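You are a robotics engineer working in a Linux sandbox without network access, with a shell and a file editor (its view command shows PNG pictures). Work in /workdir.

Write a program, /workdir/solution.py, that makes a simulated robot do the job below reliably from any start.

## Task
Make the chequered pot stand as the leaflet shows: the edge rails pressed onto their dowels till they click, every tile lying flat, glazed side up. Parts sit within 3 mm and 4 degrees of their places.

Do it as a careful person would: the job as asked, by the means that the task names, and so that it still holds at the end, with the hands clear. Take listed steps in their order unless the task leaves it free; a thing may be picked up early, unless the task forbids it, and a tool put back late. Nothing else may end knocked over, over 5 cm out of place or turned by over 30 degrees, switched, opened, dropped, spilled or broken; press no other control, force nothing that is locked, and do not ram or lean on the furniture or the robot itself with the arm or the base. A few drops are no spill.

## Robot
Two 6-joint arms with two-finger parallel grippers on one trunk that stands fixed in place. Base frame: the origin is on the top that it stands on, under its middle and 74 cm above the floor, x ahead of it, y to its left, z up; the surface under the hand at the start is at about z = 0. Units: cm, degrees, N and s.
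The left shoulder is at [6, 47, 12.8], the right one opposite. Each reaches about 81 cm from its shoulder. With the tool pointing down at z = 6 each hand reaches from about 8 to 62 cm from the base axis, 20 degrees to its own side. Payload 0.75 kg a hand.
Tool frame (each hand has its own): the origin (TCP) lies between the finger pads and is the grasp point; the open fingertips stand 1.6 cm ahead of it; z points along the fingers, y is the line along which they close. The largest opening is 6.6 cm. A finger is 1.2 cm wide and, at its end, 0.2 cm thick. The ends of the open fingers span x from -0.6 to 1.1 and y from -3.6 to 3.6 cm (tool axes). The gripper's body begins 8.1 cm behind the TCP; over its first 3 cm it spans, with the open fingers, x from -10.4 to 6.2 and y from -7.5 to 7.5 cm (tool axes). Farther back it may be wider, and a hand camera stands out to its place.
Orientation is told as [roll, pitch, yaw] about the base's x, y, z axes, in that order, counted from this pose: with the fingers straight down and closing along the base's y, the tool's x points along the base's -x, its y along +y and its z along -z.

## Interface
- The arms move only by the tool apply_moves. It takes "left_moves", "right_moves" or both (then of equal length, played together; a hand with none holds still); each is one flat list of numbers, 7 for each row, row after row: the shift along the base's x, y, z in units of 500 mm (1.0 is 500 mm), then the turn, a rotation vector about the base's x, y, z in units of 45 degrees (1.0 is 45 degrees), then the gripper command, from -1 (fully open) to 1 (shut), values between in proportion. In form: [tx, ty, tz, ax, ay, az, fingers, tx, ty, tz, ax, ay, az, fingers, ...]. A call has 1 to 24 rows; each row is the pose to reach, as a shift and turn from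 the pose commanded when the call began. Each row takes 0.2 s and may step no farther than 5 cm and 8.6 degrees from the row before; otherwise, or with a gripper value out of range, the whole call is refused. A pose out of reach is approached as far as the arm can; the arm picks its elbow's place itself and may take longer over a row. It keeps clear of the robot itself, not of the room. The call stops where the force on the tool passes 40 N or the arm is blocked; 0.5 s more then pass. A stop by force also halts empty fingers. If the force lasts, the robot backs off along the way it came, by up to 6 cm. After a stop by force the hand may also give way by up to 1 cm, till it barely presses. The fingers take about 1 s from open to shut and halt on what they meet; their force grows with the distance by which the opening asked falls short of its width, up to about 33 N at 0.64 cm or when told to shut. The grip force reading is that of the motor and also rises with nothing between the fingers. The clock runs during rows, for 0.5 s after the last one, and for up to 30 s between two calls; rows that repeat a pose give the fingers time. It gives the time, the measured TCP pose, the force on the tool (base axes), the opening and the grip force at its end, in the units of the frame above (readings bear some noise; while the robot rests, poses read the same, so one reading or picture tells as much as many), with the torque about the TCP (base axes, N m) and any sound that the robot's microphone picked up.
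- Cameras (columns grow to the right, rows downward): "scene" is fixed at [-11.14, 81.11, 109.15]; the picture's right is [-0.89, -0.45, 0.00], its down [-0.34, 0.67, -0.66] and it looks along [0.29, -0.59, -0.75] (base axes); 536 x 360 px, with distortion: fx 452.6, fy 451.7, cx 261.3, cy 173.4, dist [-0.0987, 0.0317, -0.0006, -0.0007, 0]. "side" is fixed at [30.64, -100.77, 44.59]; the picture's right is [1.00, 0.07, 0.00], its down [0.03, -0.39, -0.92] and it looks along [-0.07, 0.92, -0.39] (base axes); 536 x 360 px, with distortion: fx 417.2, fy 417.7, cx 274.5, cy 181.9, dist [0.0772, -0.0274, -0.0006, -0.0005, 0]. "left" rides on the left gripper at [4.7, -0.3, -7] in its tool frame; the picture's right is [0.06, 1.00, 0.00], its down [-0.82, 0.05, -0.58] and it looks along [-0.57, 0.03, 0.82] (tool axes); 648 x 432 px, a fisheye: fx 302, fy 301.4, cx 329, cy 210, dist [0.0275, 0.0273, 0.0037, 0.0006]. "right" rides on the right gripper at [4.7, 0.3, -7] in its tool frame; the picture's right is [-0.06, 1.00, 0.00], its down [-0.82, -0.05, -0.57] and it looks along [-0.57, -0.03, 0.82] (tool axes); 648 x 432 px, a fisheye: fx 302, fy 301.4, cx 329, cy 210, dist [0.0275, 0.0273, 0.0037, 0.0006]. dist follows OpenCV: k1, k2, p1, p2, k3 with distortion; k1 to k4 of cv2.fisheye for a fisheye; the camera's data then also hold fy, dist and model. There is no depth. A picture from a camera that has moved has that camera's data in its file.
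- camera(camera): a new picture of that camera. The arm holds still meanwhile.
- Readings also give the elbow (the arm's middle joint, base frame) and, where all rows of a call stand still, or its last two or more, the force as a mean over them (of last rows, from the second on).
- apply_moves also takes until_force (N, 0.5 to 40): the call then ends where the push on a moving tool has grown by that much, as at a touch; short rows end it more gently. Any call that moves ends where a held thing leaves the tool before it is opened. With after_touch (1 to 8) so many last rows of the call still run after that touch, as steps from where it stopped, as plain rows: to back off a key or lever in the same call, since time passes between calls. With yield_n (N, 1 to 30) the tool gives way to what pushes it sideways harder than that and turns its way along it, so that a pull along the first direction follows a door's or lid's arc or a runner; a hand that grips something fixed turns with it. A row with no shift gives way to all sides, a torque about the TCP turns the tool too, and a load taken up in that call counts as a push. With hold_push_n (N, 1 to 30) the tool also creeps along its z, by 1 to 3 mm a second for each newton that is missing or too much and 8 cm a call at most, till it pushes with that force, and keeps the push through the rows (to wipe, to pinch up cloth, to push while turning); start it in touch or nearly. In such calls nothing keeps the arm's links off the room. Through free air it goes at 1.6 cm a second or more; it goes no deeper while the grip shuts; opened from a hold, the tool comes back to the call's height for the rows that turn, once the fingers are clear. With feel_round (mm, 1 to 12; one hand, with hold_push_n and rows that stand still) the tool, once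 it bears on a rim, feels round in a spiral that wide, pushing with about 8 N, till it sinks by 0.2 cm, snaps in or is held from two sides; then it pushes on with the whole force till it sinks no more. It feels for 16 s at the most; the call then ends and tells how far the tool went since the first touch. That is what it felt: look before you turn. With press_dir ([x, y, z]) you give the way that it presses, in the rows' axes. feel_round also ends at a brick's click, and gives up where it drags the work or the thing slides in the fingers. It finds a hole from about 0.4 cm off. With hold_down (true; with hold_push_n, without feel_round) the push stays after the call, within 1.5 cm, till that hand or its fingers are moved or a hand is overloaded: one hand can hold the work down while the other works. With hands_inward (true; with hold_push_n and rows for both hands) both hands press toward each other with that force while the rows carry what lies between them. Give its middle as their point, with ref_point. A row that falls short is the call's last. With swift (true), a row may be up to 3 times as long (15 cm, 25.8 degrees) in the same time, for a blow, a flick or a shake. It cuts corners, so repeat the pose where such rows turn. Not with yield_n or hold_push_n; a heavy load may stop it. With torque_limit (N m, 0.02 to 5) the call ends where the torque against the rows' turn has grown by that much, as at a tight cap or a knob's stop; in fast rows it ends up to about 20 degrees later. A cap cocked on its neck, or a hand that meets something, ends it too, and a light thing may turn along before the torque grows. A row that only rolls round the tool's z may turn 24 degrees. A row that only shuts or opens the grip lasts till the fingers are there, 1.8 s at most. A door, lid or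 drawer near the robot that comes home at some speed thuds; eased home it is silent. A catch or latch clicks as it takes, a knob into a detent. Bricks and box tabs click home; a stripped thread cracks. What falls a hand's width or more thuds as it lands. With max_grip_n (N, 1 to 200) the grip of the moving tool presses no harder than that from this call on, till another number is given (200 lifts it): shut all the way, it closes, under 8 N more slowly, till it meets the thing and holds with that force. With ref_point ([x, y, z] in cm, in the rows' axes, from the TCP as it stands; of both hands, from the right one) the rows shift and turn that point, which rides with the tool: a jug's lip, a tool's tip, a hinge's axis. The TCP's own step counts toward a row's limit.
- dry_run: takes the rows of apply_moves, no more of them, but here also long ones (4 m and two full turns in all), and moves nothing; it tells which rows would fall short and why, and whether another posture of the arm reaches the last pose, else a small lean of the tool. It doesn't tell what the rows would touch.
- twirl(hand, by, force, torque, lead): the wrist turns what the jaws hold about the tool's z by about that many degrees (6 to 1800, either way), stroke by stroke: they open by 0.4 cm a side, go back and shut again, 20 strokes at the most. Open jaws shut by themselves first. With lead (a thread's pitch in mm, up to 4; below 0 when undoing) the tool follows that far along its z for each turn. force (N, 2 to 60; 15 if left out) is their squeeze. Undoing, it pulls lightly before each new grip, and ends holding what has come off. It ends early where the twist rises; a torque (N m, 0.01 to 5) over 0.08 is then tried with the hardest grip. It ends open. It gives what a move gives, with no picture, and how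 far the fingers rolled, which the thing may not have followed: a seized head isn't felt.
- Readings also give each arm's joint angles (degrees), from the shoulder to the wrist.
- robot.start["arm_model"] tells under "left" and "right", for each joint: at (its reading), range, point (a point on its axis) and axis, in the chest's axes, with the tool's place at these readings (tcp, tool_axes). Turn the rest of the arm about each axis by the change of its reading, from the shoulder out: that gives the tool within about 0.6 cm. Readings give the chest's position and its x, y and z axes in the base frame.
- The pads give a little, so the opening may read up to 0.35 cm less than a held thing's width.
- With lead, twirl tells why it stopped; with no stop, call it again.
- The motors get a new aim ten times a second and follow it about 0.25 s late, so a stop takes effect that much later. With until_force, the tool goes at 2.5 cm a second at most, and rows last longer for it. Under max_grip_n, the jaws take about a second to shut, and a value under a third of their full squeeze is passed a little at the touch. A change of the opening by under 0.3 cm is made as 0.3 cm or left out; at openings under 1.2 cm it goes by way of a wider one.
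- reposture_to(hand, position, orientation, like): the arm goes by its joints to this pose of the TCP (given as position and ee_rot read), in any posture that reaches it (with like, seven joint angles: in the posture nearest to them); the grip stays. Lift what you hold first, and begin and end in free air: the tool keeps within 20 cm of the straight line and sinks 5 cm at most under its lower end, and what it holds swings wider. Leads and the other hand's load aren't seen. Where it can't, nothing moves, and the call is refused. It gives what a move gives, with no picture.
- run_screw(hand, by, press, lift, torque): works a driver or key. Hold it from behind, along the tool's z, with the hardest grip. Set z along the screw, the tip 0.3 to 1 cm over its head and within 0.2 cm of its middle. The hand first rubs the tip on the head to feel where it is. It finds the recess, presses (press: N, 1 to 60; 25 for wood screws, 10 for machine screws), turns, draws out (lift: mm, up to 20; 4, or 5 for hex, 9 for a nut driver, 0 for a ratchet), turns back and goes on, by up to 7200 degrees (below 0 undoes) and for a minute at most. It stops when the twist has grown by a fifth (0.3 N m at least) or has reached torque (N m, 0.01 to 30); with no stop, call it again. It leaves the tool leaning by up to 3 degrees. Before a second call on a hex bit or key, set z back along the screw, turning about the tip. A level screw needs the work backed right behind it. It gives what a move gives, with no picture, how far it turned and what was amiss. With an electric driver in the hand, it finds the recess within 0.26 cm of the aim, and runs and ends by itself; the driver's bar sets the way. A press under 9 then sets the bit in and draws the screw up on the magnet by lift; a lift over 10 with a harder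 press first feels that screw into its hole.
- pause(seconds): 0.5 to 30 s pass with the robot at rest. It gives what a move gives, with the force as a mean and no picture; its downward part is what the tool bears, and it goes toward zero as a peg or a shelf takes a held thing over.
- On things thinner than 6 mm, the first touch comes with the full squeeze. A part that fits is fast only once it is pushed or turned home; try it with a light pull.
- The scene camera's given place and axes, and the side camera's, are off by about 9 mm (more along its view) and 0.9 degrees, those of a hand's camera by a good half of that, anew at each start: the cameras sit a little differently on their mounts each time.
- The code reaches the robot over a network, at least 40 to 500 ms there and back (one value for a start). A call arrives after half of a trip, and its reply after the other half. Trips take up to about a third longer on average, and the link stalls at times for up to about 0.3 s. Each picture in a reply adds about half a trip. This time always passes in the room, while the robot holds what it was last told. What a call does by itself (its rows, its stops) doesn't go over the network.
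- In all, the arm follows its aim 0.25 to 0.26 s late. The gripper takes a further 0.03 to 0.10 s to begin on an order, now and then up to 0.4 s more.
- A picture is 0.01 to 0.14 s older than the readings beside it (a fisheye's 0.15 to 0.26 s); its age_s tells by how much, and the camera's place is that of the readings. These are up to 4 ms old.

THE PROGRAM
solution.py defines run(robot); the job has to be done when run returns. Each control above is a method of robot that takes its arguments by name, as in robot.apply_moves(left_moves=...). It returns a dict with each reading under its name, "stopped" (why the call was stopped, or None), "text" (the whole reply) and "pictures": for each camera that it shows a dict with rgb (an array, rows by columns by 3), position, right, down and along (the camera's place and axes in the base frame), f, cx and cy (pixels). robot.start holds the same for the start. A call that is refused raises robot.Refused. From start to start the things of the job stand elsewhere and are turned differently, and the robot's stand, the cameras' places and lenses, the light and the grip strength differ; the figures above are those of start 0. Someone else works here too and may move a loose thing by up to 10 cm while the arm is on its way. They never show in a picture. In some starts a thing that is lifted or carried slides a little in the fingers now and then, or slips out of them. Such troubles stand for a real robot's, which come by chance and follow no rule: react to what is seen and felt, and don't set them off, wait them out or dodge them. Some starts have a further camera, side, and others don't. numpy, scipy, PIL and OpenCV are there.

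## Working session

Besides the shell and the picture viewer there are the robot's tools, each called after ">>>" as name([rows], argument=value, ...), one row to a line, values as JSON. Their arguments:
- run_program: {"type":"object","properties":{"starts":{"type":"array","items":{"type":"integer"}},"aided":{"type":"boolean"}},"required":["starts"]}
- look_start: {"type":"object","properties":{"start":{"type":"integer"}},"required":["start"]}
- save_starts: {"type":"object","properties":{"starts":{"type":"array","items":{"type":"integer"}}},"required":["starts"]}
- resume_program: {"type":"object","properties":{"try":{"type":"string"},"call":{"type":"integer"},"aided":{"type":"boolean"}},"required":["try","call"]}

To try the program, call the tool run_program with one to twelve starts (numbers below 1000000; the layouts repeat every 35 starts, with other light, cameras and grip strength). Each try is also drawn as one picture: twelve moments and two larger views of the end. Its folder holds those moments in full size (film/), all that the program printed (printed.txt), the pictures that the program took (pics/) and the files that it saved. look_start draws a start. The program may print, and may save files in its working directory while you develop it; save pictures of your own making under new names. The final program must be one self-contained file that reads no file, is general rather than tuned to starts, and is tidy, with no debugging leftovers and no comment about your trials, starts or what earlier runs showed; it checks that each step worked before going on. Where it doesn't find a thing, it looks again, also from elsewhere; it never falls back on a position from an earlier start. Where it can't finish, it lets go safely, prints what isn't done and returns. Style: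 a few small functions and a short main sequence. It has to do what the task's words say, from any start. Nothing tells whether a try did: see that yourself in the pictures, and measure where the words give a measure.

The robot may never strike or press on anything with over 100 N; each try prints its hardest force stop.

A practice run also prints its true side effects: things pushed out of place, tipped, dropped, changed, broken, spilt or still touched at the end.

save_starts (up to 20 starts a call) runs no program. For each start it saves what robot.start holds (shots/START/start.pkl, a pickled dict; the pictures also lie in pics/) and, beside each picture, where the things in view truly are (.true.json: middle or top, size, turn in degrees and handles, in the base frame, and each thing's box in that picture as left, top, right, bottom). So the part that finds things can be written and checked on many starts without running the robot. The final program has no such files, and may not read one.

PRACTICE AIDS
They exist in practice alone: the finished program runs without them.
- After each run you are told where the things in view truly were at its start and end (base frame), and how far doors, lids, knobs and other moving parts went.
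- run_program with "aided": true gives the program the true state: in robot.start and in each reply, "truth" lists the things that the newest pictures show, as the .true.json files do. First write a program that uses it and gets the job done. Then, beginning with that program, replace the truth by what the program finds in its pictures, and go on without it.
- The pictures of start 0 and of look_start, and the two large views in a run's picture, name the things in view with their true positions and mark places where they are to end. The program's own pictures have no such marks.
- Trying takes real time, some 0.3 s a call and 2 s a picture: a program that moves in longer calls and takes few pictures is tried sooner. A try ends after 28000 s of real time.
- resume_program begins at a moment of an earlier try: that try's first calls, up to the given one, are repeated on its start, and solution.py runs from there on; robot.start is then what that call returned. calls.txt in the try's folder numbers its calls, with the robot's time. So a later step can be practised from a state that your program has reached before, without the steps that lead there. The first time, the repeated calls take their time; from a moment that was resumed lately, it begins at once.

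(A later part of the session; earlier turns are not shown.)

```bash
cd /workdir; cat src/a_geometry.py src/b_vision.py
```

```text
import cv2
import numpy as np
from scipy.optimize import least_squares, linear_sum_assignment
from scipy.spatial.transform import Rotation

# ---------------------------------------------------------------- poses (4 x 4, cm)


def pose(position=(0, 0, 0), rotation=np.eye(3)):
    T = np.eye(4)
    T[:3, :3], T[:3, 3] = rotation, position
    return T


def shift(x=0.0, y=0.0, z=0.0):
    return pose((x, y, z))


def turn(axis, degrees):
    c, s = np.cos(np.radians(degrees)), np.sin(np.radians(degrees))
    i, j = {"x": (1, 2), "y": (2, 0), "z": (0, 1)}[axis]
    T = np.eye(4)
    T[i, i], T[i, j], T[j, i], T[j, j] = c, -s, s, c
    return T


def inv(T):
    return pose(-T[:3, :3].T @ T[:3, 3], T[:3, :3].T)


def apply(T, points):
    return np.asarray(points) @ T[:3, :3].T + T[:3, 3]


def from_vector(x):
    """Pose from a shift (cm) and a rotation vector (degrees)."""
    return pose(x[:3], Rotation.from_rotvec(x[3:], degrees=True).as_matrix())


def to_vector(T):
    return np.r_[T[:3, 3], Rotation.from_matrix(T[:3, :3]).as_rotvec(degrees=True)]


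def difference(A, B):
    """Shift and turn from B to A, in the base's axes."""
    return to_vector(pose(A[:3, 3] - B[:3, 3], A[:3, :3] @ B[:3, :3].T))


def distance(A, B):
    """How far two poses are apart as seen from above."""
    return np.linalg.norm(A[:2, 3] - B[:2, 3])


def heading(T):
    return np.degrees(np.arctan2(T[1, 0], T[0, 0]))


def tilt(T):
    return np.degrees(np.arccos(np.clip(T[2, 2], -1, 1)))


def level(x, y, z, yaw=0.0):
    return shift(x, y, z) @ turn("z", yaw)


def corners(size, centre=(0, 0, 0)):
    signs = [(x, y, z) for x in (-.5, .5) for y in (-.5, .5) for z in (-.5, .5)]
    return np.array(signs) * size + centre


# ---------------------------------------------------------------- arm kinematics

DOWN = turn("y", 180)
SHOULDER = np.array([6, 47, 12.8])
ELBOW_OFFSET, LINK, HAND = 6.0, 30.0, 20.0
JOINT_RANGE = np.array([(-175, 175), (-104, 70), (2, 178), (-175, 175), (-105, 126), (-175, 175)])


def forward(side, q):
    """Tool pose for six joint angles; side is 1 for the left arm and -1 for the right."""
    return (pose(SHOULDER * (1, side, 1)) @ turn("z", -side * q[0]) @ turn("y", q[1])
            @ shift(ELBOW_OFFSET, 0, LINK) @ turn("y", q[2]) @ shift(z=LINK)
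            @ turn("z", -side * q[3]) @ turn("y", q[4]) @ turn("z", -side * q[5]) @ shift(z=HAND))


def joints(side, T):
    """Joint angles, elbow up, for a tool pose; the arm is straight if that is out of reach."""
    wrist = T[:3, 3] - HAND * T[:3, 2] - SHOULDER * (1, side, 1)
    upper, kink = np.hypot(ELBOW_OFFSET, LINK), np.arctan2(ELBOW_OFFSET, LINK)
    bend = np.arccos(np.clip((wrist @ wrist - upper**2 - LINK**2) / (2 * upper * LINK), -1, 1))
    slope = np.arctan2(np.hypot(*wrist[:2]), wrist[2])
    slope -= np.arctan2(LINK * np.sin(bend), upper + LINK * np.cos(bend))
    waist, shoulder, elbow = np.degrees([np.arctan2(wrist[1], wrist[0]), slope - kink, bend + kink])
    M = (turn("z", waist) @ turn("y", shoulder + elbow)).T @ T
    roll, pitch, spin = np.degrees([np.arctan2(M[1, 2], M[0, 2]), np.arccos(np.clip(M[2, 2], -1, 1)),
                                    np.arctan2(M[2, 1], -M[2, 0])])
    return np.array([-side * waist, shoulder, elbow, -side * roll, pitch, -side * spin])


# ---------------------------------------------------------------- the kit (cm, each part about its middle)

SIZE = {"blue": (4.8, 4.8, 1.2), "green": (4.8, 4.8, 1.2), "long": (24.8, 1.8, 1.1), "short": (15.9, 1.8, 1.1)}
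NAME = {"blue": "blue tile", "green": "green tile", "long": "long rail", "short": "short rail"}
HOLE = {"long": 9.05, "short": 5.55}        # from a rail's middle to its holes
BOARD = (19.6, 24.8, 1.6)                   # its frame lies on its top, the handle towards -y
PITCH, RIB = 5.2, ((-.14, 0), (.14, 0), (-.14, .39), (.14, .39), (0, .5))
MAT = 1.2


def is_tile(kind):
    return kind in ("blue", "green")


class Part:
    def __init__(self, kind, place):
        self.kind, self.pose, self.size = kind, place, np.array(SIZE[kind])


def leaflet_places():
    """Where each part belongs on the board, in the leaflet's order."""
    places = [Part("long", level(x, 0, .55, 90)) for x in (8.9, -8.9)]
    places += [Part("short", level(0, y, .55)) for y in (11.5, -11.5)]
    for kind, parity in (("blue", 1), ("green", 0)):
        places += [Part(kind, level((i - 1) * PITCH, (j - 1.5) * PITCH, .6))
                   for i in range(3) for j in range(4) if (i + j) % 2 == parity]
    return places


# ---------------------------------------------------------------- edges that a camera should see

TINTS = {"wood": (1, 0, -1), "rib": (-1, 0, 1), "blue": (-.25, -.75, 1), "green": (-.75, 1, -.25),
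         "brass": (0, 1, -1)}


def tint(rgb, name):
    """A number that is greater on the named material than round it."""
    total = rgb.sum(-1) + 30
    return -.25 * np.log(total) if name == "dark" else rgb @ np.float32(TINTS[name]) / total


class Edges:
    """Points on edges, with the edges' directions and the tint on their inner side."""

    def __init__(self, points=np.zeros((0, 3)), ways=np.zeros((0, 3)), names=()):
        self.points, self.ways = points, ways
        self.names = np.broadcast_to(np.array(names, "U5"), len(points))

    def __len__(self):
        return len(self.points)

    def __getitem__(self, keep):
        return Edges(self.points[keep], self.ways[keep], self.names[keep])

    def __add__(self, other):
        return Edges(np.vstack([self.points, other.points]), np.vstack([self.ways, other.ways]),
                     np.r_[self.names, other.names])

    def moved(self, T):
        return Edges(apply(T, self.points), self.ways @ T[:3, :3].T, self.names)


def line(a, b, step, name, margin=.2):
    length = np.linalg.norm(b - a)
    count = max(int((length - 2 * margin) / step + .5), 0)
    t = margin + (np.arange(count) + .5) * (length - 2 * margin) / max(count, 1)
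    return Edges(a + np.outer(t, b - a) / length, np.tile((b - a) / length, (count, 1)), name)


def circle(centre, radius, count, name):
    a = np.arange(count) * 2 * np.pi / count
    return Edges(centre + radius * np.c_[np.cos(a), np.sin(a), 0 * a], np.c_[-np.sin(a), np.cos(a), 0 * a], name)


def outline(vertices, eye, step, name, shortest=1.5):
    """The long edges in the silhouette of a convex solid that is seen from above."""
    flat = (vertices[:, :2] - eye[:2]) / np.maximum(eye[2] - vertices[:, 2:], .1)
    hull = vertices[cv2.convexHull(flat.astype(np.float32), returnPoints=False)[:, 0]]
    return sum((line(a, b, step, name) for a, b in zip(hull, np.roll(hull, -1, 0))
                if np.linalg.norm(b - a) > shortest), Edges())


def part_edges(kind, eye, step=.3):
    if is_tile(kind):
        return outline(corners((4.8, 4.8, .77), (0, 0, .135)), eye, step, kind)
    edges = outline(corners(SIZE[kind]), eye, step, "dark")
    for x in (-HOLE[kind], HOLE[kind]):
        edges += circle((x, 0, .55), .65, 12, "brass") + circle((x, 0, .55), .31, 6, "dark")
    return edges


def board_edges(fitted, eye):
    """Ribs and outline of the board, and the outlines of the parts that are fitted on it."""
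    ribs = Edges()
    for x in (np.arange(4) - 1.5) * PITCH:
        ribs += outline(np.array([(x + a, y, z) for y in (-10.4, 10.4) for a, z in RIB]), eye, .6, "rib")
    for y in (np.arange(5) - 2) * PITCH:
        ribs += outline(np.array([(x, y + a, z) for x in (-7.8, 7.8) for a, z in RIB]), eye, .6, "rib")
    sight = eye - ribs.points
    slant = abs(np.cross(sight, ribs.ways)[:, 2]) / sight[:, 2]
    rim = outline(corners(BOARD, (0, 0, -BOARD[2] / 2)), eye, .6, "wood")
    x, y, z = rim.points.T
    edges = ribs[(slant < .1) | ((slant < 1.6) & (ribs.points[:, 2] > .1))]
    edges += rim[(z > -.1) & ((abs(x) > 3.5) | (y > 0))]
    for part in fitted:
        own = part_edges(part.kind, apply(inv(part.pose), eye), .6)
        edges += own[own.points[:, 2] > .3].moved(part.pose)
    return edges


def behind(points, eye, parts):
    """Which points the parts hide from the eye."""
    hidden = np.zeros(len(points), bool)
    for part in parts:
        start, end = apply(inv(part.pose), eye), apply(inv(part.pose), points)
        span = np.where(abs(end - start) < 1e-9, 1e-9, end - start)
        half = part.size / 2 + (.08, .08, -.02)
        a, b = (-half - start) / span, (half - start) / span
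        near, far = np.minimum(a, b).max(1), np.maximum(a, b).min(1)
        own = (abs(end) < part.size / 2 + .01).all(1) & (end[:, 2] > .3)
        hidden |= (near < far) & (near < 1) & (far > 0) & ~own
    return hidden


# ---------------------------------------------------------------- pictures of the hand cameras

GAMMA = 1.6
FINGER = np.array([(1.735, 2.175, -3), (.83, .176, 1.55), (.83, -.012, 1.533), (-.133, -.019, 1.531),
                   (-1.953, .491, -3.4), (-2.7, .7, -5.4), (-3, .7, -7.5), (0, 9, -7.5), (2.9, 9, -3.8),
                   (2.6, .7, -3.9)])       # one finger's contour as the camera sees it, in the tool's frame


def finger(side, gap):
    return FINGER * (1, side, 1) + (0, side * gap / 2, 0)


def sample(image, pixels):
    flat = np.float32(pixels).reshape(len(pixels), -1, 2)
    values = cv2.remap(image, flat[..., 0], flat[..., 1], cv2.INTER_LINEAR, borderMode=cv2.BORDER_REPLICATE)
    return values.reshape(pixels.shape[:-1] + image.shape[2:])


class View:
    """A fisheye picture. Its pose is the one given with it until the arm corrects that."""

    def __init__(self, picture):
        self.image = np.float32(picture["rgb"])
        self.light = self.image**GAMMA
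        u, _, v = np.linalg.svd(np.array([picture["right"], picture["down"], picture["along"]]).T)
        self.pose = pose(picture["position"], u @ v)
        self.focal = np.array([picture["f"], picture["fy"]])
        self.centre = np.array([picture["cx"], picture["cy"]])
        self.lens = np.r_[np.array(picture["dist"])[::-1], 1]
        height, width = self.image.shape[:2]
        self.clear = np.zeros((height, width), np.uint8)
        cv2.circle(self.clear, (int(picture["cx"]), int(picture["cy"])), int(1.14 * picture["f"]), 1, -1)
        cv2.rectangle(self.clear, (0, 0), (width - 1, height - 1), 0, 9)

    def project(self, T, points):
        """Pixels of points that are given in the frame T."""
        p = apply(inv(self.pose) @ T, points)
        radius = np.hypot(p[..., 0], p[..., 1]) + 1e-9
        angle = np.arctan2(radius, p[..., 2])
        return p[..., :2] * (angle * np.polyval(self.lens, angle**2) / radius)[..., None] * self.focal + self.centre

    def mask_fingers(self, tool, gap):
        mask = np.zeros_like(self.clear)
        for side in (1, -1):
            contour = finger(side, gap)
            pixels = np.int32(self.project(tool, np.vstack(np.linspace(contour, np.roll(contour, -1, 0), 8, axis=1))))
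            for piece in (pixels, pixels[:64], pixels[56:]):
                cv2.fillPoly(mask, [piece], 1)
        self.clear[cv2.dilate(mask, np.ones((9, 9))) > 0] = 0

    def shows(self, T, points):
        pixels = np.clip(self.project(T, points), 0, np.array(self.clear.shape[::-1]) - 1).astype(int)
        return self.clear[pixels[..., 1], pixels[..., 0]] > 0

    def normals(self, T, edges):
        pixels = self.project(T, edges.points)
        along = self.project(T, edges.points + .02 * edges.ways) - pixels
        along /= np.linalg.norm(along, axis=1, keepdims=True) + 1e-12
        return pixels, along, np.c_[-along[:, 1], along[:, 0]]

    def find_edges(self, T, edges, reach):
        """For each edge point the likeliest edge in the picture within reach, and how sure that is."""
        pixels, along, out = self.normals(T, edges)
        steps = np.arange(-reach - 4, reach + 4.1, .5)
        grid = (pixels[:, None, None] + steps[:, None, None] * out[:, None, None]
                + np.arange(-3, 4, 1.5)[:, None] * along[:, None, None])
        light = cv2.GaussianBlur(sample(self.light, grid).mean(2), (5, 1), 1.2)
        slope, steps = np.linalg.norm(light[:, 10:-6] - light[:, 6:-10], axis=2), steps[8:-8]
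        colour = np.zeros(light.shape[:2], np.float32)
        for name in set(edges.names):
            colour[edges.names == name] = tint(light[edges.names == name]**(1 / GAMMA), name)
        drop = colour[:, 3:-13] - colour[:, 13:-3]
        peak = np.zeros_like(slope, bool)
        peak[:, 1:-1] = (slope[:, 1:-1] >= slope[:, :-2]) & (slope[:, 1:-1] > slope[:, 2:])
        score = peak * np.clip(drop, 0, .25) * np.sqrt(slope) * (1 - .5 * (steps / reach)**2)
        rows, best = np.arange(len(edges)), np.clip(score.argmax(1), 1, len(steps) - 2)
        a, b, c = (slope[rows, best + k] for k in (-1, 0, 1))
        offset = steps[best] + .25 * np.clip((a - c) / np.minimum(a - 2 * b + c, -1e-6), -1, 1)
        sure = np.clip((drop[rows, best] - .02) / .06, 0, 1) * peak[rows, best]
        return pixels + offset[:, None] * out, out, sure

    def fit(self, model, start, spread, reaches=(12, 7, 4, 3), expected=None):
        """Move a model from start onto its edges in the picture, within a spread (cm, degrees) of the
        expected pose. model(T) gives the edges in sight. Returns the pose and the share of edges found."""
        T, expected = start, start if expected is None else expected
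        stiffness = 1 / np.array(spread, float)**2
        for reach in reaches:
            edges = model(T)
            if len(edges) < 10:
                return start, 0.0
            found, out, sure = self.find_edges(T, edges, reach)
            scale = max(.7, (reach - 1.5) / 2.2)

            def misfit(T):
                return ((self.project(T, edges.points) - found) * out).sum(1)

            for _ in range(4):
                r = misfit(T)
                J = np.stack([(misfit(T @ from_vector(e * 1e-3)) - r) * 1e3 for e in np.eye(6)], 1)
                w = sure / (1 + (r / scale)**2)**2 / (2 * scale)**2
                pull = J.T @ (w * r) + stiffness * to_vector(inv(expected) @ T)
                T = T @ from_vector(-np.linalg.solve(J.T @ (J * w[:, None]) + np.diag(stiffness), pull))
        return T, self.share(T, edges)

    def share(self, T, edges):
        """The share of these edges that the picture shows where they should be."""
        if len(edges) < 3:
            return 0.0
        found, _, sure = self.find_edges(T, edges, 3)
        return float(np.mean(np.minimum(2 * sure, 1) * (np.linalg.norm(found - self.project(T, edges.points), axis=1) < 1.4)))

    def in_sight(self, edges_from, others=()):
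        """A model for fit: edges_from(eye) without what the fingers or other parts hide."""
        def model(T):
            eye = self.pose[:3, 3]
            edges = edges_from(apply(inv(T), eye))
            return edges[self.shows(T, edges.points) & ~behind(apply(T, edges.points), eye, others)]
        return model

    def plan_view(self, middle, half, z, cell=.2):
        """The picture laid on a level square; also which cells it shows, and their places."""
        steps = np.arange(-half, half, cell)
        grid = np.stack(np.broadcast_arrays(middle[0] + steps[:, None], middle[1] + steps, z), -1)
        seen = self.shows(np.eye(4), grid) & (np.linalg.norm(grid - self.pose[:3, 3], axis=2) < 2.4 * (self.pose[2, 3] - z))
        return sample(cv2.GaussianBlur(self.image, (0, 0), .8), self.project(np.eye(4), grid)), seen, grid


def camera_mount(view, tool, gap):
    """The camera's true place on the gripper, from where it sees the fingers."""
    edges = Edges()
    for side in (1, -1):
        F = finger(side, gap)
        for a, b, step in ((0, 1, .28), (2, 3, .1), (3, 4, .3)):
            edges += line(*F[[a, b][::side]], step, "dark", .25)
    out = view.normals(tool, edges)[2][::2]
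    dark = np.clip(tint(cv2.GaussianBlur(view.image, (0, 0), 2), "dark"), -1.5, -1.3)
    steps = np.arange(-1.54, 1.55, .14)
    shifts = np.stack(np.meshgrid(steps, steps, steps), -1).reshape(-1, 1, 3)
    pixels = view.project(tool, edges.points[::2] + shifts)
    best = shifts[(sample(dark, pixels - 4 * out) - sample(dark, pixels + 4 * out)).mean(1).argmax(), 0]
    seen, share = view.fit(lambda T: edges, tool @ pose(best), (.5, .5, .5, .35, .35, .35), (8, 4, 3), tool)
    return inv(seen) @ view.pose, share
```

```bash
cd /workdir; cat src/b2_find.py src/c_arm.py
```

```text
# ---------------------------------------------------------------- finding things anywhere in a picture

TABLE = ((-4, 60), (-62, 62))       # the part of the top that the arms can work on
SURE = .6                           # share of its edges that a thing has to show


def on_table(points):
    (x0, x1), (y0, y1) = TABLE
    return (points[..., 0] > x0) & (points[..., 0] < x1) & (points[..., 1] > y0) & (points[..., 1] < y1)


def peaks(score, grid, least, apart, most):
    """Cells with the highest scores, no two of them close together."""
    score = np.where(on_table(grid), score, -np.inf)
    for _ in range(most):
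        cell = np.unravel_index(score.argmax(), score.shape)
        if score[cell] < least:
            return
        yield cell
        score[np.linalg.norm(grid[..., :2] - grid[cell][:2], axis=2) < apart] = -np.inf


def slopes(image, seen, name, blur):
    """Which way a tint grows in a plan view, as vectors that are nearly of unit length at an edge."""
    values = cv2.GaussianBlur(tint(image, name), (0, 0), blur)
    slope = np.stack(np.gradient(values), -1) * cv2.erode(np.uint8(seen), np.ones((5, 5)))[..., None]
    return slope / (np.linalg.norm(slope, axis=2, keepdims=True) + .012 / blur)


def tile_guesses(view, kind, middle, half, z):
    image, seen, grid = view.plan_view(middle, half, z, .25)
    glazed = np.float32(seen & (tint(image, kind) > (.1 if kind == "blue" else .05)))
    slope = slopes(image, seen, kind, 1.2) @ (1, 1j)
    for cell in peaks(cv2.GaussianBlur(glazed, (0, 0), 5), grid, .6, 4.2, 12):
        near = np.linalg.norm(grid - grid[cell], axis=2) < 3.8
        yield level(*grid[cell], np.degrees(np.angle((slope[near]**4).sum())) / 4)


def outline_guesses(view, edges, z, middle, half, yaws, most, cell=.3):
    """Level poses at which a flat pattern of edges matches the picture best."""
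    rim = int(np.linalg.norm(edges.points[:, :2], axis=1).max() / cell) + 2
    image, seen, grid = view.plan_view(middle, half + rim * cell, z, cell)
    slope = {name: np.moveaxis(slopes(image, seen, name, 1.1), 2, 0).copy() for name in set(edges.names)}
    size, scores = len(grid) - 2 * rim, []
    for yaw in yaws:
        turned, score = edges.moved(turn("z", yaw)), np.zeros((size, size), np.float32)
        for (i, j), way, name in zip(np.round(turned.points[:, :2] / cell).astype(int) + rim,
                                     np.float32(turned.ways), turned.names):
            across, along = slope[name][:, i:i + size, j:j + size]
            score += way[0] * along - way[1] * across
        scores.append(score / len(edges))
    scores, grid = np.array(scores), grid[rim:-rim, rim:-rim]
    return [level(*grid[c], yaws[scores[(slice(None),) + c].argmax()]) for c in peaks(scores.max(0), grid, .25, 2.5, most)]


def rail_guesses(view, kind, middle, half, z):
    edges = part_edges(kind, np.array([0, 0, 1e3]), .3)
    sides = abs(edges.points[:, 1]) > .85
    pattern = edges[sides][::4] + edges[~sides & (edges.names == "dark") & (abs(edges.points[:, 0]) > HOLE[kind] + 1)]
    return [T @ shift(z=-.25) for T in outline_guesses(view, pattern + edges[edges.names == "brass"][::2],
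                                                       z + .3, middle, half, np.arange(0, 180, 3), 8)]


def measure(view, part, spread, others=(), start=None):
    """The part's pose by its edges near where it is thought to be, and how well they bear that out."""
    model = view.in_sight(lambda eye: part_edges(part.kind, eye), others)
    T, share = view.fit(model, part.pose if start is None else start, spread, (14, 9, 6, 4, 3), part.pose)
    edges = model(T)
    if is_tile(part.kind):
        return T, share * min(1, len(edges) / 40)
    return T, share * (view.share(T, edges[edges.names == "brass"]) > .25)


def measure_loose(view, part, others=()):
    """Like measure, for a part that may lie anyhow: a tile's outline leaves its slant in some doubt."""
    if not is_tile(part.kind):
        return measure(view, part, (2, 2, .8, 2, 2, 5), others)
    spread = (2, 2, 1, 15, 15, 20)
    best = measure(view, part, spread, others)
    if .4 < best[1] < .93:
        flat = Part(part.kind, level(*best[0][:3, 3], heading(best[0])))
        slants = [turn(axis, angle) for axis in "xy" for angle in (-20, 20)]
        best = max([best] + [measure(view, flat, spread, others, flat.pose @ S) for S in slants], key=lambda fit: fit[1])
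    return best


def unmistakable(view, part):
    """Whether the picture tells the part's kind: of a rail, both brass rings have to show."""
    if is_tile(part.kind):
        return True
    rings = [circle((x, 0, .55), .65, 12, "brass") for x in (-HOLE[part.kind], HOLE[part.kind])]
    return all(view.shows(part.pose, ring.points).mean() > .7 and view.share(part.pose, ring) > .25 for ring in rings)


def find_parts(view, kind, middle, half, z=MAT + .5):
    guesses = (tile_guesses if is_tile(kind) else rail_guesses)(view, kind, middle, half, z)
    found = [measure_loose(view, Part(kind, guess)) for guess in guesses]
    return [Part(kind, T) for T, share in found if share > SURE and -1.5 < T[2, 3] < 7 and tilt(T) < 45]


def measure_board(view, start, fitted, spread, others=(), reaches=(12, 7, 4, 3)):
    def model(T):
        placed = [Part(part.kind, T @ part.pose) for part in fitted]
        return view.in_sight(lambda eye: board_edges(fitted, eye), placed + list(others))(T)
    T, share = view.fit(model, start, spread, reaches)
    return T, share * min(1, len(model(T)) / 50)


def find_board(view, middle, half, fitted=(), others=(), yaws=np.arange(0, 180, 3)):
    """The board's pose, up to a half turn, and how well the picture bears it out."""
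    rim = outline(corners(BOARD, (0, 0, -BOARD[2] / 2)), np.array([0, 0, 1e3]), 1.5, "wood")
    best = None, 0.0
    for guess in outline_guesses(view, rim, MAT + BOARD[2], middle, half, yaws, 2):
        eye = apply(inv(guess), view.pose[:3, 3])
        away = -.7 * eye[:2] / eye[2]
        for dx, dy in ((0, 0), (1, 1), (1, 0), (0, 1), (-1, -1)):
            start = guess @ shift(*(away * (dx, dy)))
            best = max(best, measure_board(view, start, fitted, (2, 2, 1.5, 4, 4, 4), others, (16, 12, 7, 4, 3)),
                       key=lambda result: result[1])
            if best[1] > .7:
                return best
    return best


# ---------------------------------------------------------------- an arm with its camera

OPEN = 6.6
LIFT = np.arange(6) == 1                            # the shoulder, which is far softer than the other joints
SHOULDER_PLAY = 2.2                                 # degrees of its command that friction swallows at a reversal
RUN_UP = np.array([.5, 2.8, 1.2, 1, -1.5, -1])      # degrees, more than each joint's dead band


class Trouble(Exception):
    """A step didn't work."""


class Arm:
    def __init__(self, robot, name):
        self.robot, self.name, self.side = robot, name, 1 if name == "left" else -1
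        self.reply = robot.start
        self.aim = self.read()          # the pose last commanded
        self.bias = 1.0 * LIFT          # command less reading, for each joint
        self.error = np.zeros(9)        # true less read: six joint angles and a shift
        self.gap = OPEN                 # the opening last commanded
        self.held = None                # the part in the fingers, in the tool's frame
        self.sounds = ""                # what was heard during its moves
        view = View(robot.start["pictures"][name])
        self.given_mount = inv(self.aim) @ view.pose
        self.mount, self.mount_share = camera_mount(view, self.aim, self.opening())

    def value(self, key):
        return np.array(self.reply[f"{self.name}_{key}"], float)

    def opening(self):
        return float(self.value("opening"))

    def read(self):
        rotation = Rotation.from_euler("xyz", self.value("ee_rot"), degrees=True).as_matrix()
        return pose(self.value("position"), rotation) @ DOWN

    def correct(self, read, error=None):
        error = self.error if error is None else error
        return pose(error[6:]) @ forward(self.side, joints(self.side, read) + error[:6])

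    def tool(self):
        return self.correct(self.read())

    def joints_for(self, tool):
        return joints(self.side, pose(-self.error[6:]) @ tool) - self.error[:6]

    def look(self):
        view = View(self.robot.camera(camera=self.name)["pictures"][self.name])
        view.read = view.pose @ inv(self.given_mount)
        view.tool = self.correct(view.read)
        view.pose = view.tool @ self.mount
        view.mask_fingers(view.tool, self.opening() + (.1 if self.held else 0))
        return view

    def play(self, poses):
        """Command the poses one after another."""
        fingers = 1 - 2 * self.gap / OPEN
        for first in range(0, len(poses), 20):
            chunk = poses[first:first + 20]
            rows = [np.r_[difference(T, self.aim) / (50, 50, 50, 45, 45, 45), fingers] for T in chunk]
            self.reply = self.robot.apply_moves(**{self.name + "_moves": np.ravel(rows).tolist()})
            self.sounds += str(self.reply.get("heard") or "")
            self.aim = self.read() if self.reply["stopped"] else chunk[-1]
            if self.reply["stopped"]:
                raise Trouble(self.reply["stopped"])

    def path(self, start, end, speed):
        """Poses along a straight line, turning about the vertical the way that the wrist allows."""
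        step = joints(self.side, end) - joints(self.side, start)
        yaw = heading(end @ turn("z", 90)) - heading(start @ turn("z", 90))
        yaw += 360 * round((self.side * (step[5] - step[0]) - yaw) / 360)
        move = difference(end, start)[:3]
        tip = difference(turn("z", -yaw) @ end, start)[3:]

        def at(along, turned):
            rotation = turn("z", turned * yaw) @ from_vector(np.r_[0, 0, 0, turned * tip]) @ start
            return pose(start[:3, 3] + along * move, rotation[:3, :3])

        def least_bend(early):
            return min(joints(self.side, at(t, t + early * t * (1 - t)))[2] for t in (.2, .4, .6, .8))

        early = 0 if least_bend(0) > 40 else max((0, -.9, .9), key=least_bend)
        t = np.linspace(0, 1, 41)
        turned = t + early * t * (1 - t)
        effort = np.maximum(np.linalg.norm(move) / speed / 40, (abs(yaw) + np.linalg.norm(tip)) / 6.5 * np.diff(turned))
        rows = np.r_[0, np.cumsum(effort + 1e-9)]
        marks = np.linspace(0, 1, int(np.ceil(rows[-1])) + 1)[1:] * rows[-1]
        if len(marks) > 3:
            marks = np.r_[marks[0] / 3, marks[:-1], rows[-1] - marks[0] / 3, rows[-1]]
        return [at(a, b) for a, b in zip(np.interp(marks, rows, t), np.interp(marks, rows, turned))]

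    def angles(self):
        return joints(self.side, self.read())

    def drive(self, *stages, speed=1.5):
        """Command one set of joint angles after another."""
        start, poses = self.aim, []
        for q in stages:
            end = forward(self.side, q)
            poses, start = poses + self.path(start, end, speed), end
        self.play(poses)

    def travel(self, *tools, speed=3.5):
        """Go through these poses, to within a centimetre or two."""
        stages = [self.joints_for(tool) + self.bias * ~LIFT for tool in tools]
        self.drive(*stages, stages[-1], speed=speed)
        miss = self.joints_for(tools[-1]) - self.angles()
        if abs(miss).max() < 6:
            self.bias += .8 * miss * ~LIFT

    def glide(self, tool, gain=.6):
        """Come down on a pose nearby, always in the same way so that friction repeats. Learns from the miss."""
        goal = self.joints_for(tool)
        stages = [goal + self.bias - RUN_UP * left for left in (1, 1, .7, .4, .2, .07, 0, 0)]
        if self.tool()[2, 3] < tool[2, 3] + .7:
            stages[:0] = [joints(self.side, self.aim) - LIFT * RUN_UP] * 2
        self.drive(stages[0], *stages)
        self.bias = np.clip(self.bias + gain * (goal - self.angles()), -6, 6)
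        return difference(tool, self.tool())

    def settle(self, tool, tolerance, tries=5):
        """Glide until the tool is that near to its goal."""
        for _ in range(tries):
            miss = self.glide(tool)
            if np.hypot(*miss[:2]) < tolerance and abs(miss[2]) < 1.5 * tolerance and abs(miss[3:]).max() < 7 * tolerance:
                return True
        return False

    def lever(self, tool):
        """How far the tool sinks for each degree of the shoulder."""
        return np.radians(np.hypot(*(tool[:2, 3] - SHOULDER[:2] * (1, self.side))))

    def raised(self, tool, height):
        """The pose from which the shoulder alone lowers the tool to this one."""
        return self.correct(forward(self.side, self.joints_for(tool) - LIFT * height / self.lever(tool)))

    def push(self, tool, wind=0.0):
        """Command a pose without a run-up; wind is by how many degrees more the shoulder is to bear down."""
        q = self.joints_for(tool) + self.bias + LIFT * wind
        self.drive(q, q, speed=1)

    def rise(self, height):
        """Lift by the shoulder alone, which hardly sways the tool."""
        q = joints(self.side, self.aim)
        q[1] = self.angles()[1] + self.bias[1] - SHOULDER_PLAY - height / self.lever(self.tool())
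        self.drive(q, q, speed=2)

    def fingers(self, gap):
        self.gap = gap
        self.play([self.aim])
        return self.opening()
```

```bash
cd /workdir; cat src/d_scene.py src/e_pick.py
```

```text
# ---------------------------------------------------------------- what is known of the table

BODY = corners((16.6, 15, 3), (-2.1, 0, -9.6))          # the gripper's body, in the tool's frame
CARRY = 10.0                                            # height at which the tool crosses the table
ERROR_SPREAD = (1.2, .5, .5, 3, 1.3, 2.5, .6, .6, .6)   # how far readings err: six joints and a shift


class Scene:
    def __init__(self, robot):
        self.arms = [Arm(robot, "right"), Arm(robot, "left")]
        self.active = None      # the arm that isn't parked
        self.board = None
        self.leaflet = None     # frame at the foot of the leaflet, which leans back behind the board
        self.loose = []         # parts that lie about
        self.fitted = []        # parts in their places, in the board's frame

    def open_places(self):
        return [place for place in leaflet_places()
                if all(distance(part.pose, place.pose) > 2 for part in self.fitted)]

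    def others(self, part=None):
        fitted = [Part(other.kind, self.board @ other.pose) for other in self.fitted if other is not part]
        return fitted + [other for other in self.loose if other is not part]

    def leaflet_room(self, points):
        if self.leaflet is None:
            return np.inf
        x, y, z = apply(inv(self.leaflet), points).T
        return np.maximum(.57 * z - x, abs(y) - 23).min()

    def note(self, part):
        """Enter a part that was seen, unless it is known already or only printed on the leaflet."""
        known = any(distance(part.pose, other.pose) < 2.6 and
                    (other in self.loose or other.kind == part.kind and part.pose[2, 3] < other.pose[2, 3] + .8)
                    for other in self.others())
        if not known and self.leaflet_room(part.pose[None, :3, 3]) > 1:
            self.loose.append(part)


def strain(scene, arm, tool):
    """How awkward a tool pose is for the arm; infinite if it is out of reach or the gripper would bump."""
    q = arm.joints_for(tool)
    margin = np.minimum(q - JOINT_RANGE[:, 0], JOINT_RANGE[:, 1] - q)
    body = apply(tool, BODY)
    posts = np.array([(0, 0), SHOULDER[:2], SHOULDER[:2] * (1, -1)])
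    room = min(body[:, 2].min() - 3, scene.leaflet_room(body),
               (np.linalg.norm(body[:, None, :2] - posts, axis=2) - (4, 5, 5)).min())
    if margin.min() < 6 or q[2] < 30 or q[4] < 20 or room < .5:
        return np.inf
    excess = np.array([(60 - q[2]) / 12, (abs(q[3]) - 20) / 25, (45 - q[4]) / 12, (22 - margin.min()) / 10, 3 - room])
    return float((np.maximum(excess, 0)**2).sum()) + abs(q[5]) / 1000


def go(scene, arm, tool, speed=3.5):
    """Travel to a tool pose above everything on the table, with the other arm out of the way."""
    if scene.active not in (None, arm):
        park(scene, scene.active)
    scene.active = arm
    here, route = arm.tool(), []
    if distance(tool, here) > 1.5 or np.linalg.norm(difference(tool, here)[3:]) > 12:
        route = [shift(z=CARRY - end[2, 3]) @ end if end[2, 3] < CARRY else end for end in (here, tool)]
        route[1:1] = [shift(x=42 - end[0, 3]) @ end for end in route if end[0, 3] > 48.5 and distance(tool, here) > 12]
        route = [stop for stop in route if stop is not here and stop is not tool]
    arm.travel(*route, tool, speed=speed)


def park(scene, arm):
    scene.active = None
    go(scene, arm, shift(27, 42 * arm.side, 22) @ DOWN)
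    scene.active = None


def view_from(scene, arm, x, y, height=20, yaws=(0, 45, 90), lean=15):
    """A picture from above a point, or from as near to it as the arm comes with ease."""
    for back in np.arange(0, 1, .05):
        spot = (1 - back) * np.array([x, y]) + back * np.array([25, 25 * arm.side])
        tools = [level(*spot, height, yaw * arm.side) @ DOWN @ turn("y", lean) for yaw in yaws]
        tool = min(tools, key=lambda tool: strain(scene, arm, tool))
        if strain(scene, arm, tool) < 4:
            go(scene, arm, tool)
            return arm.look()
    raise Trouble(f"the {arm.name} arm can't look there")


# ---------------------------------------------------------------- the board and the arms' errors

def handle_side(view, board):
    """The board's pose, turned so that its handle lies towards -y; None if the picture leaves that open."""
    handle = np.array([(x, -y, -.4) for x in (-1.3, 1.3) for y in (13.3, 14, 14.7)])
    woods = []
    for T in (board, board @ turn("z", 180)):
        seen = handle[view.shows(T, handle)]
        beside = np.vstack([handle + (4, 0, 0), handle - (4, 0, 0)])
        beside = beside[view.shows(T, beside)]
        if len(seen) < 3 or len(beside) < 3:
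            woods.append(0.0)
        else:
            wood, mat = (np.median(tint(sample(view.image, view.project(T, P)[None]), "wood")) for P in (seen, beside))
            woods.append(wood - mat)
    return (board if woods[0] > woods[1] else board @ turn("z", 180)) if max(woods) > .04 else None


def in_fingers(arm, view):
    return [Part(arm.held.kind, view.tool @ arm.held.pose)] if arm.held else []


def keep_board(scene, seen):
    scene.board = level(*seen[:2, 3], MAT + BOARD[2], heading(seen))
    return seen


def locate_board(scene, arm):
    """Look for the board from one place after another."""
    near = [] if scene.board is None else [scene.board[:2, 3]]
    for x, y in near + [(36, 0), (36, -12), (36, 12), (26, 0), (36, -24), (36, 24)]:
        view = view_from(scene, arm, x, y, 20, (90,), 20)
        yaws = np.arange(0, 180, 3) if scene.board is None else heading(scene.board) + np.arange(-60, 61, 3)
        board, share = find_board(view, (x, y), 25, scene.fitted, in_fingers(arm, view), yaws)
        if share > SURE and scene.board is None:
            board = handle_side(view, board)
        if share > SURE and board is not None:
            return keep_board(scene, board)
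    raise Trouble("the board isn't to be seen")


def see_board(scene, arm, view, hiding=()):
    """The board's pose as this picture shows it near where it was; None if it doesn't."""
    hiding = in_fingers(arm, view) + scene.loose + list(hiding)
    seen, share = measure_board(view, scene.board, scene.fitted, (1, 1, .3, .8, .8, 2), hiding)
    if share < .7:
        starts = [scene.board @ shift(x, y) for x in (-.6, 0, .6) for y in (-.6, 0, .6) if x or y]
        fits = [measure_board(view, start, scene.fitted, (1, 1, .3, .8, .8, 2), hiding) for start in starts]
        seen, share = max([(seen, share)] + fits, key=lambda fit: fit[1])
    return keep_board(scene, seen) if share > .55 else None


def fit_errors(scene, sights):
    """Fit the errors of both arms' readings, and the board's place, to sights of the board.
    A sight is (arm, tool pose as read, board in the tool's frame). Returns the misfit."""
    def errors(x):
        return dict(zip(scene.arms, x[3:].reshape(2, 9)))

    def misfit(x):
        board, error = level(x[0], x[1], MAT + BOARD[2], x[2]), errors(x)
        tools = [arm.correct(read, error[arm]) for arm, read, _ in sights]
        seen = [difference(tool @ sight[2], board) / np.repeat((.07, .25), 3) for tool, sight in zip(tools, sights)]
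        strayed = [(tool - sight[1])[:3, 3] / .8 for tool, sight in zip(tools, sights)]
        return np.r_[np.ravel(seen), np.ravel(strayed), x[3:] / np.tile(ERROR_SPREAD, 2)]

    fit = least_squares(misfit, np.r_[scene.board[:2, 3], heading(scene.board), np.zeros(18)], loss="soft_l1")
    scene.board = level(*fit.x[:2], MAT + BOARD[2], fit.x[2])
    for arm, error in errors(fit.x).items():
        arm.error = error
    return np.sqrt(np.mean(fit.fun[:6 * len(sights)]**2))


def calibrate(scene):
    """Let both arms look at the board from several sides until their views agree."""
    for _ in range(3):
        locate_board(scene, scene.arms[0])
        sights = []
        for arm in scene.arms:
            for dx, dy, height, yaw, lean in ((0, 5, 18, 90, 20), (1, 4, 10, 90, 22), (-3, 5, 12, 45, 15), (-5, 6, 13, 0, 10)):
                x, y = scene.board[:2, 3]
                view = view_from(scene, arm, x + dx, y + dy * arm.side, height, (yaw,), lean)
                seen, share = find_board(view, (x, y), 5, yaws=heading(scene.board) + np.arange(-12, 13, 3))
                if share > .7:
                    sights.append((arm, view.read, inv(view.tool) @ seen))
        if all(sum(sight[0] is arm for sight in sights) >= 3 for arm in scene.arms) and fit_errors(scene, sights) < 2:
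            scene.leaflet = shift(*scene.board[:2, 3] + (15.2, -2))
            return
    raise Trouble("the hand cameras' views of the board don't agree")


# ---------------------------------------------------------------- the loose parts

def look_round(scene, arm, spots, yaws=(0, 45, 90)):
    """Enter the loose parts that are seen from above these spots, the nearest sightings first."""
    sightings = []
    for x, y in spots:
        view = view_from(scene, arm, x, y, yaws=yaws)
        for kind in {place.kind for place in scene.open_places()}:
            parts = find_parts(view, kind, view.pose[:2, 3], 32)
            if scene.fitted:
                parts += find_parts(view, kind, scene.board[:2, 3], 13, scene.board[2, 3] + 1.3)
            sightings += [(np.linalg.norm((part.pose - view.pose)[:3, 3]), part) for part in parts if unmistakable(view, part)]
    for _, part in sorted(sightings, key=lambda sighting: sighting[0]):
        scene.note(part)


def survey(scene):
    y = scene.board[1, 3]
    for arm in scene.arms[::-1]:
        look_round(scene, arm, [(17, 9 * arm.side), (22, y + 29 * arm.side), (30, 46 * arm.side), (44, y + 29 * arm.side)])


def search(scene, kind, count):
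    """Look from further places until that many loose parts of the kind are known."""
    y = scene.board[1, 3]
    spots = [(x, y + dy * arm.side, yaw, arm) for yaw in (90, 0, 45) for arm in scene.arms
             for x, dy in ((42, 28), (46, 40), (26, 38), (18, 24), (18, 6), (35, 4))]
    for x, y, yaw, arm in spots:
        if sum(part.kind == kind for part in scene.loose) >= count:
            return
        look_round(scene, arm, [(x, y)], (yaw,))


# ---------------------------------------------------------------- choosing and taking a part

LEANS = {20: 0, 10: .3, 28: .6, 0: .8}      # leans of the tool (degrees), with how little they are liked
TIP = corners((1.3, 0, 0), (.35, 0, 1.6))   # the corners of the fingertips, in the tool's frame


def bite(kind, hold):
    """How far the fingertips reach below a part's top; hold is the tool's pose in the part's frame."""
    return SIZE[kind][2] / 2 - apply(hold, TIP)[:, 2].min()


def grip(kind, lean, along=0.0):
    """A hold by the very top of a part's sides, which leaves the fingers clear of ribs and neighbours."""
    hold = shift(along) @ DOWN @ turn("y", lean) @ shift(-.35, 0, -1.6)
    return shift(z=bite(kind, hold) - (.6 if is_tile(kind) else .68)) @ hold


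def holds(kind):
    offsets = {"long": (0, 2.5, 5), "short": (0, 2)}.get(kind, (0,))
    return [(cost + along / 5, grip(kind, lean, along)) for lean, cost in LEANS.items() for along in offsets]


def quarters(kind):
    return [turn("z", angle) for angle in range(0, 360, 90 if is_tile(kind) else 180)]


def opening_for(kind):
    return 6.2 if is_tile(kind) else 3.8


def crowded(scene, part, tool):
    """Whether the open fingers would come down on the board or on another part."""
    half = opening_for(part.kind) / 2
    tips = apply(tool, [(x, side * (half + y), z) for side in (1, -1) for x in (-.3, 1)
                        for y, z in ((0, 1.6), (.3, 1.6), (.7, .6))])
    boxes = [(other.pose, other.size) for other in scene.others(part)]
    boxes.append((scene.board @ shift(z=-BOARD[2] / 2), np.array(BOARD)))
    return any((abs(apply(inv(T), tips)) < size / 2 + (.25, .25, .05)).all(1).any() for T, size in boxes)


def best_pick(scene, arm, part, hold):
    """(cost, the part's pose turned as it is to be gripped)"""
    options = [(strain(scene, arm, T @ hold) + strain(scene, arm, shift(z=7) @ T @ hold) / 4
                + 20 * crowded(scene, part, T @ hold), T) for T in (part.pose @ Q for Q in quarters(part.kind))]
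    return min(options, key=lambda option: option[0])


def best_drop(scene, arm, kind, goal, hold):
    """(cost, the quarter turn of the goal that suits the arm)"""
    options = [(strain(scene, arm, goal @ Q @ hold) + strain(scene, arm, shift(z=5) @ goal @ Q @ hold) / 4, Q)
               for Q in quarters(kind)]
    return min(options, key=lambda option: option[0])


def choose(scene, places):
    """The next job: (arm, part, hold, place). The place is None if the part has to go to the other arm first."""
    kind = places[0].kind
    parts = [part for part in scene.loose if part.kind == kind]
    if not parts:
        raise Trouble(f"no {NAME[kind]} is to be found")
    ways = [(arm, cost, hold) for arm in scene.arms for cost, hold in holds(kind)]
    pick = np.array([[cost + best_pick(scene, arm, part, hold)[0] for arm, cost, hold in ways] for part in parts])
    drop = np.array([[best_drop(scene, arm, kind, scene.board @ place.pose, hold)[0] for arm, _, hold in ways]
                     for place in places])
    direct = pick[:, None] + drop
    relayed = pick.min(1)[:, None] + drop.min(1) + 6
    cost = np.minimum(np.minimum(direct.min(2), relayed), 1e3)
    pairs = zip(*linear_sum_assignment(cost))
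    i, j = min(pairs, key=lambda ij: (cost[ij] > 15, ways[pick[ij[0]].argmin()][0] is not scene.active, cost[ij]))
    if cost[i, j] >= 1e3:
        raise Trouble(f"no arm can bring a {NAME[kind]} to its place")
    if direct[i, j].min() <= relayed[i, j]:
        arm, _, hold = ways[direct[i, j].argmin()]
        return arm, parts[i], hold, places[j]
    arm, _, hold = ways[pick[i].argmin()]
    return arm, parts[i], hold, None


def see_again(scene, arm, part):
    """Bring a loose part's pose up to date, or strike it off if it isn't there."""
    view = arm.look()
    seen, share = measure_loose(view, part, scene.others(part))
    if share < .8:
        fits = [measure_loose(view, other, scene.others(part))
                for other in find_parts(view, part.kind, part.pose[:2, 3], 5, part.pose[2, 3])]
        seen, share = max([(seen, share)] + [fit for fit in fits if distance(fit[0], part.pose) < 2.5], key=lambda fit: fit[1])
    if share < SURE:
        scene.loose.remove(part)
        raise Trouble(f"the {NAME[part.kind]} isn't where it was")
    part.pose = seen


def holding(arm):
    return abs(arm.opening() + .1 - arm.held.size[1]) < .35


def see_held(arm, view, just_taken=False):
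    """Bring the held part's pose in the fingers up to date; it may have slid."""
    part = in_fingers(arm, view)[0]
    seen, share = measure(view, part, (.6, .15, .5, 4, 6, 4))
    if not just_taken:
        steady, steady_share = measure(view, part, (.1, .05, .05, .5, .4, .5))
        if steady_share > max(share - .08, SURE) and abs(difference(seen, steady)[:3]).max() < .25:
            seen, share = steady, steady_share
    if share < .7:
        slid = [measure(view, part, (1, .2, 1, 6, 20, 6), start=part.pose @ shift(x, 0, z) @ turn("y", angle))
                for x in (-.6, 0, .6) for z in (0, -.4) for angle in (-12, 0, 12)]
        seen, share = max([(seen, share + .05)] + slid, key=lambda fit: fit[1])
    if share < .5 or not holding(arm):
        raise Trouble(f"the {NAME[part.kind]} doesn't sit well in the fingers")
    arm.held.pose = inv(view.tool) @ seen


def pick_up(scene, arm, part, hold):
    def above(height):
        cost, T = best_pick(scene, arm, part, hold)
        if cost == np.inf:
            raise Trouble(f"the {NAME[part.kind]} lies awkwardly")
        return shift(z=max(height - 1.5, 0)) @ T @ shift(z=min(height, 1.5)) @ hold

    arm.gap = opening_for(part.kind)
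    for _ in range(3):
        go(scene, arm, above(6))
        see_again(scene, arm, part)
        if np.linalg.norm(difference(above(6), arm.tool())[3:]) < 12:
            break
    arm.glide(above(2.6), .9)
    for _ in range(3):
        arm.glide(above(1.5))
        see_again(scene, arm, part)
        miss = difference(above(1.5), arm.tool())
        if np.linalg.norm(miss[:3]) < .7 and np.linalg.norm(miss[3:]) < 6:
            break
        go(scene, arm, above(3.5))
    arm.settle(above(0), .16, 3)
    taken = best_pick(scene, arm, part, hold)[1]
    arm.fingers(0)
    arm.held = Part(part.kind, inv(arm.tool()) @ taken)
    scene.loose.remove(part)
    if not holding(arm):
        arm.held = None
        arm.fingers(opening_for(part.kind))
        raise Trouble(f"the fingers missed the {NAME[part.kind]}")
    arm.travel(shift(z=4.5) @ arm.tool(), speed=1.5)
    see_held(arm, arm.look(), True)


def free_spot(scene, arm, taker):
    """Where the held part can lie so that the taker gets it again: before the board or, a rail, on its ribs."""
    kind, hold = arm.held.kind, inv(arm.held.pose)
    if is_tile(kind):
        spots = [scene.board @ level(-14.5, y, .6 - BOARD[2], yaw) for y in range(-30, 31, 3) for yaw in (0, 45)]
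    else:
        spots = [scene.board @ level(x, y, 1.05, 90) for x in (-3.9, 0, 3.9) for y in (0,)]
        spots += [scene.board @ level(0, y, 1.05) for y in (-6.5, -1.3, 1.3, 6.5) if kind == "short"]

    def cost(spot):
        near = min([distance(spot, part.pose) for part in scene.loose], default=np.inf)
        take = min(cost + best_pick(scene, taker, Part(kind, spot), hold)[0] for cost, hold in holds(kind))
        return best_drop(scene, arm, kind, spot, hold)[0] + take + 8 * max(8.5 - near, 0)**2

    spot = min(spots, key=cost)
    if cost(spot) > 100:
        raise Trouble(f"there is no room to put the {NAME[kind]} down")
    return spot @ best_drop(scene, arm, kind, spot, hold)[1]


def put_down(scene, arm, taker):
    spot = free_spot(scene, arm, taker)
    tool = spot @ inv(arm.held.pose)
    go(scene, arm, shift(z=4.5) @ tool, 2.5)
    arm.glide(shift(z=1.6) @ tool, .9)
    arm.glide(tool)
    scene.loose.append(Part(arm.held.kind, spot))
    release(arm, opening_for(arm.held.kind))


def release(arm, gap):
    arm.held = None
    arm.rise(-.6)
    arm.fingers(gap)
    arm.rise(2.2)
```

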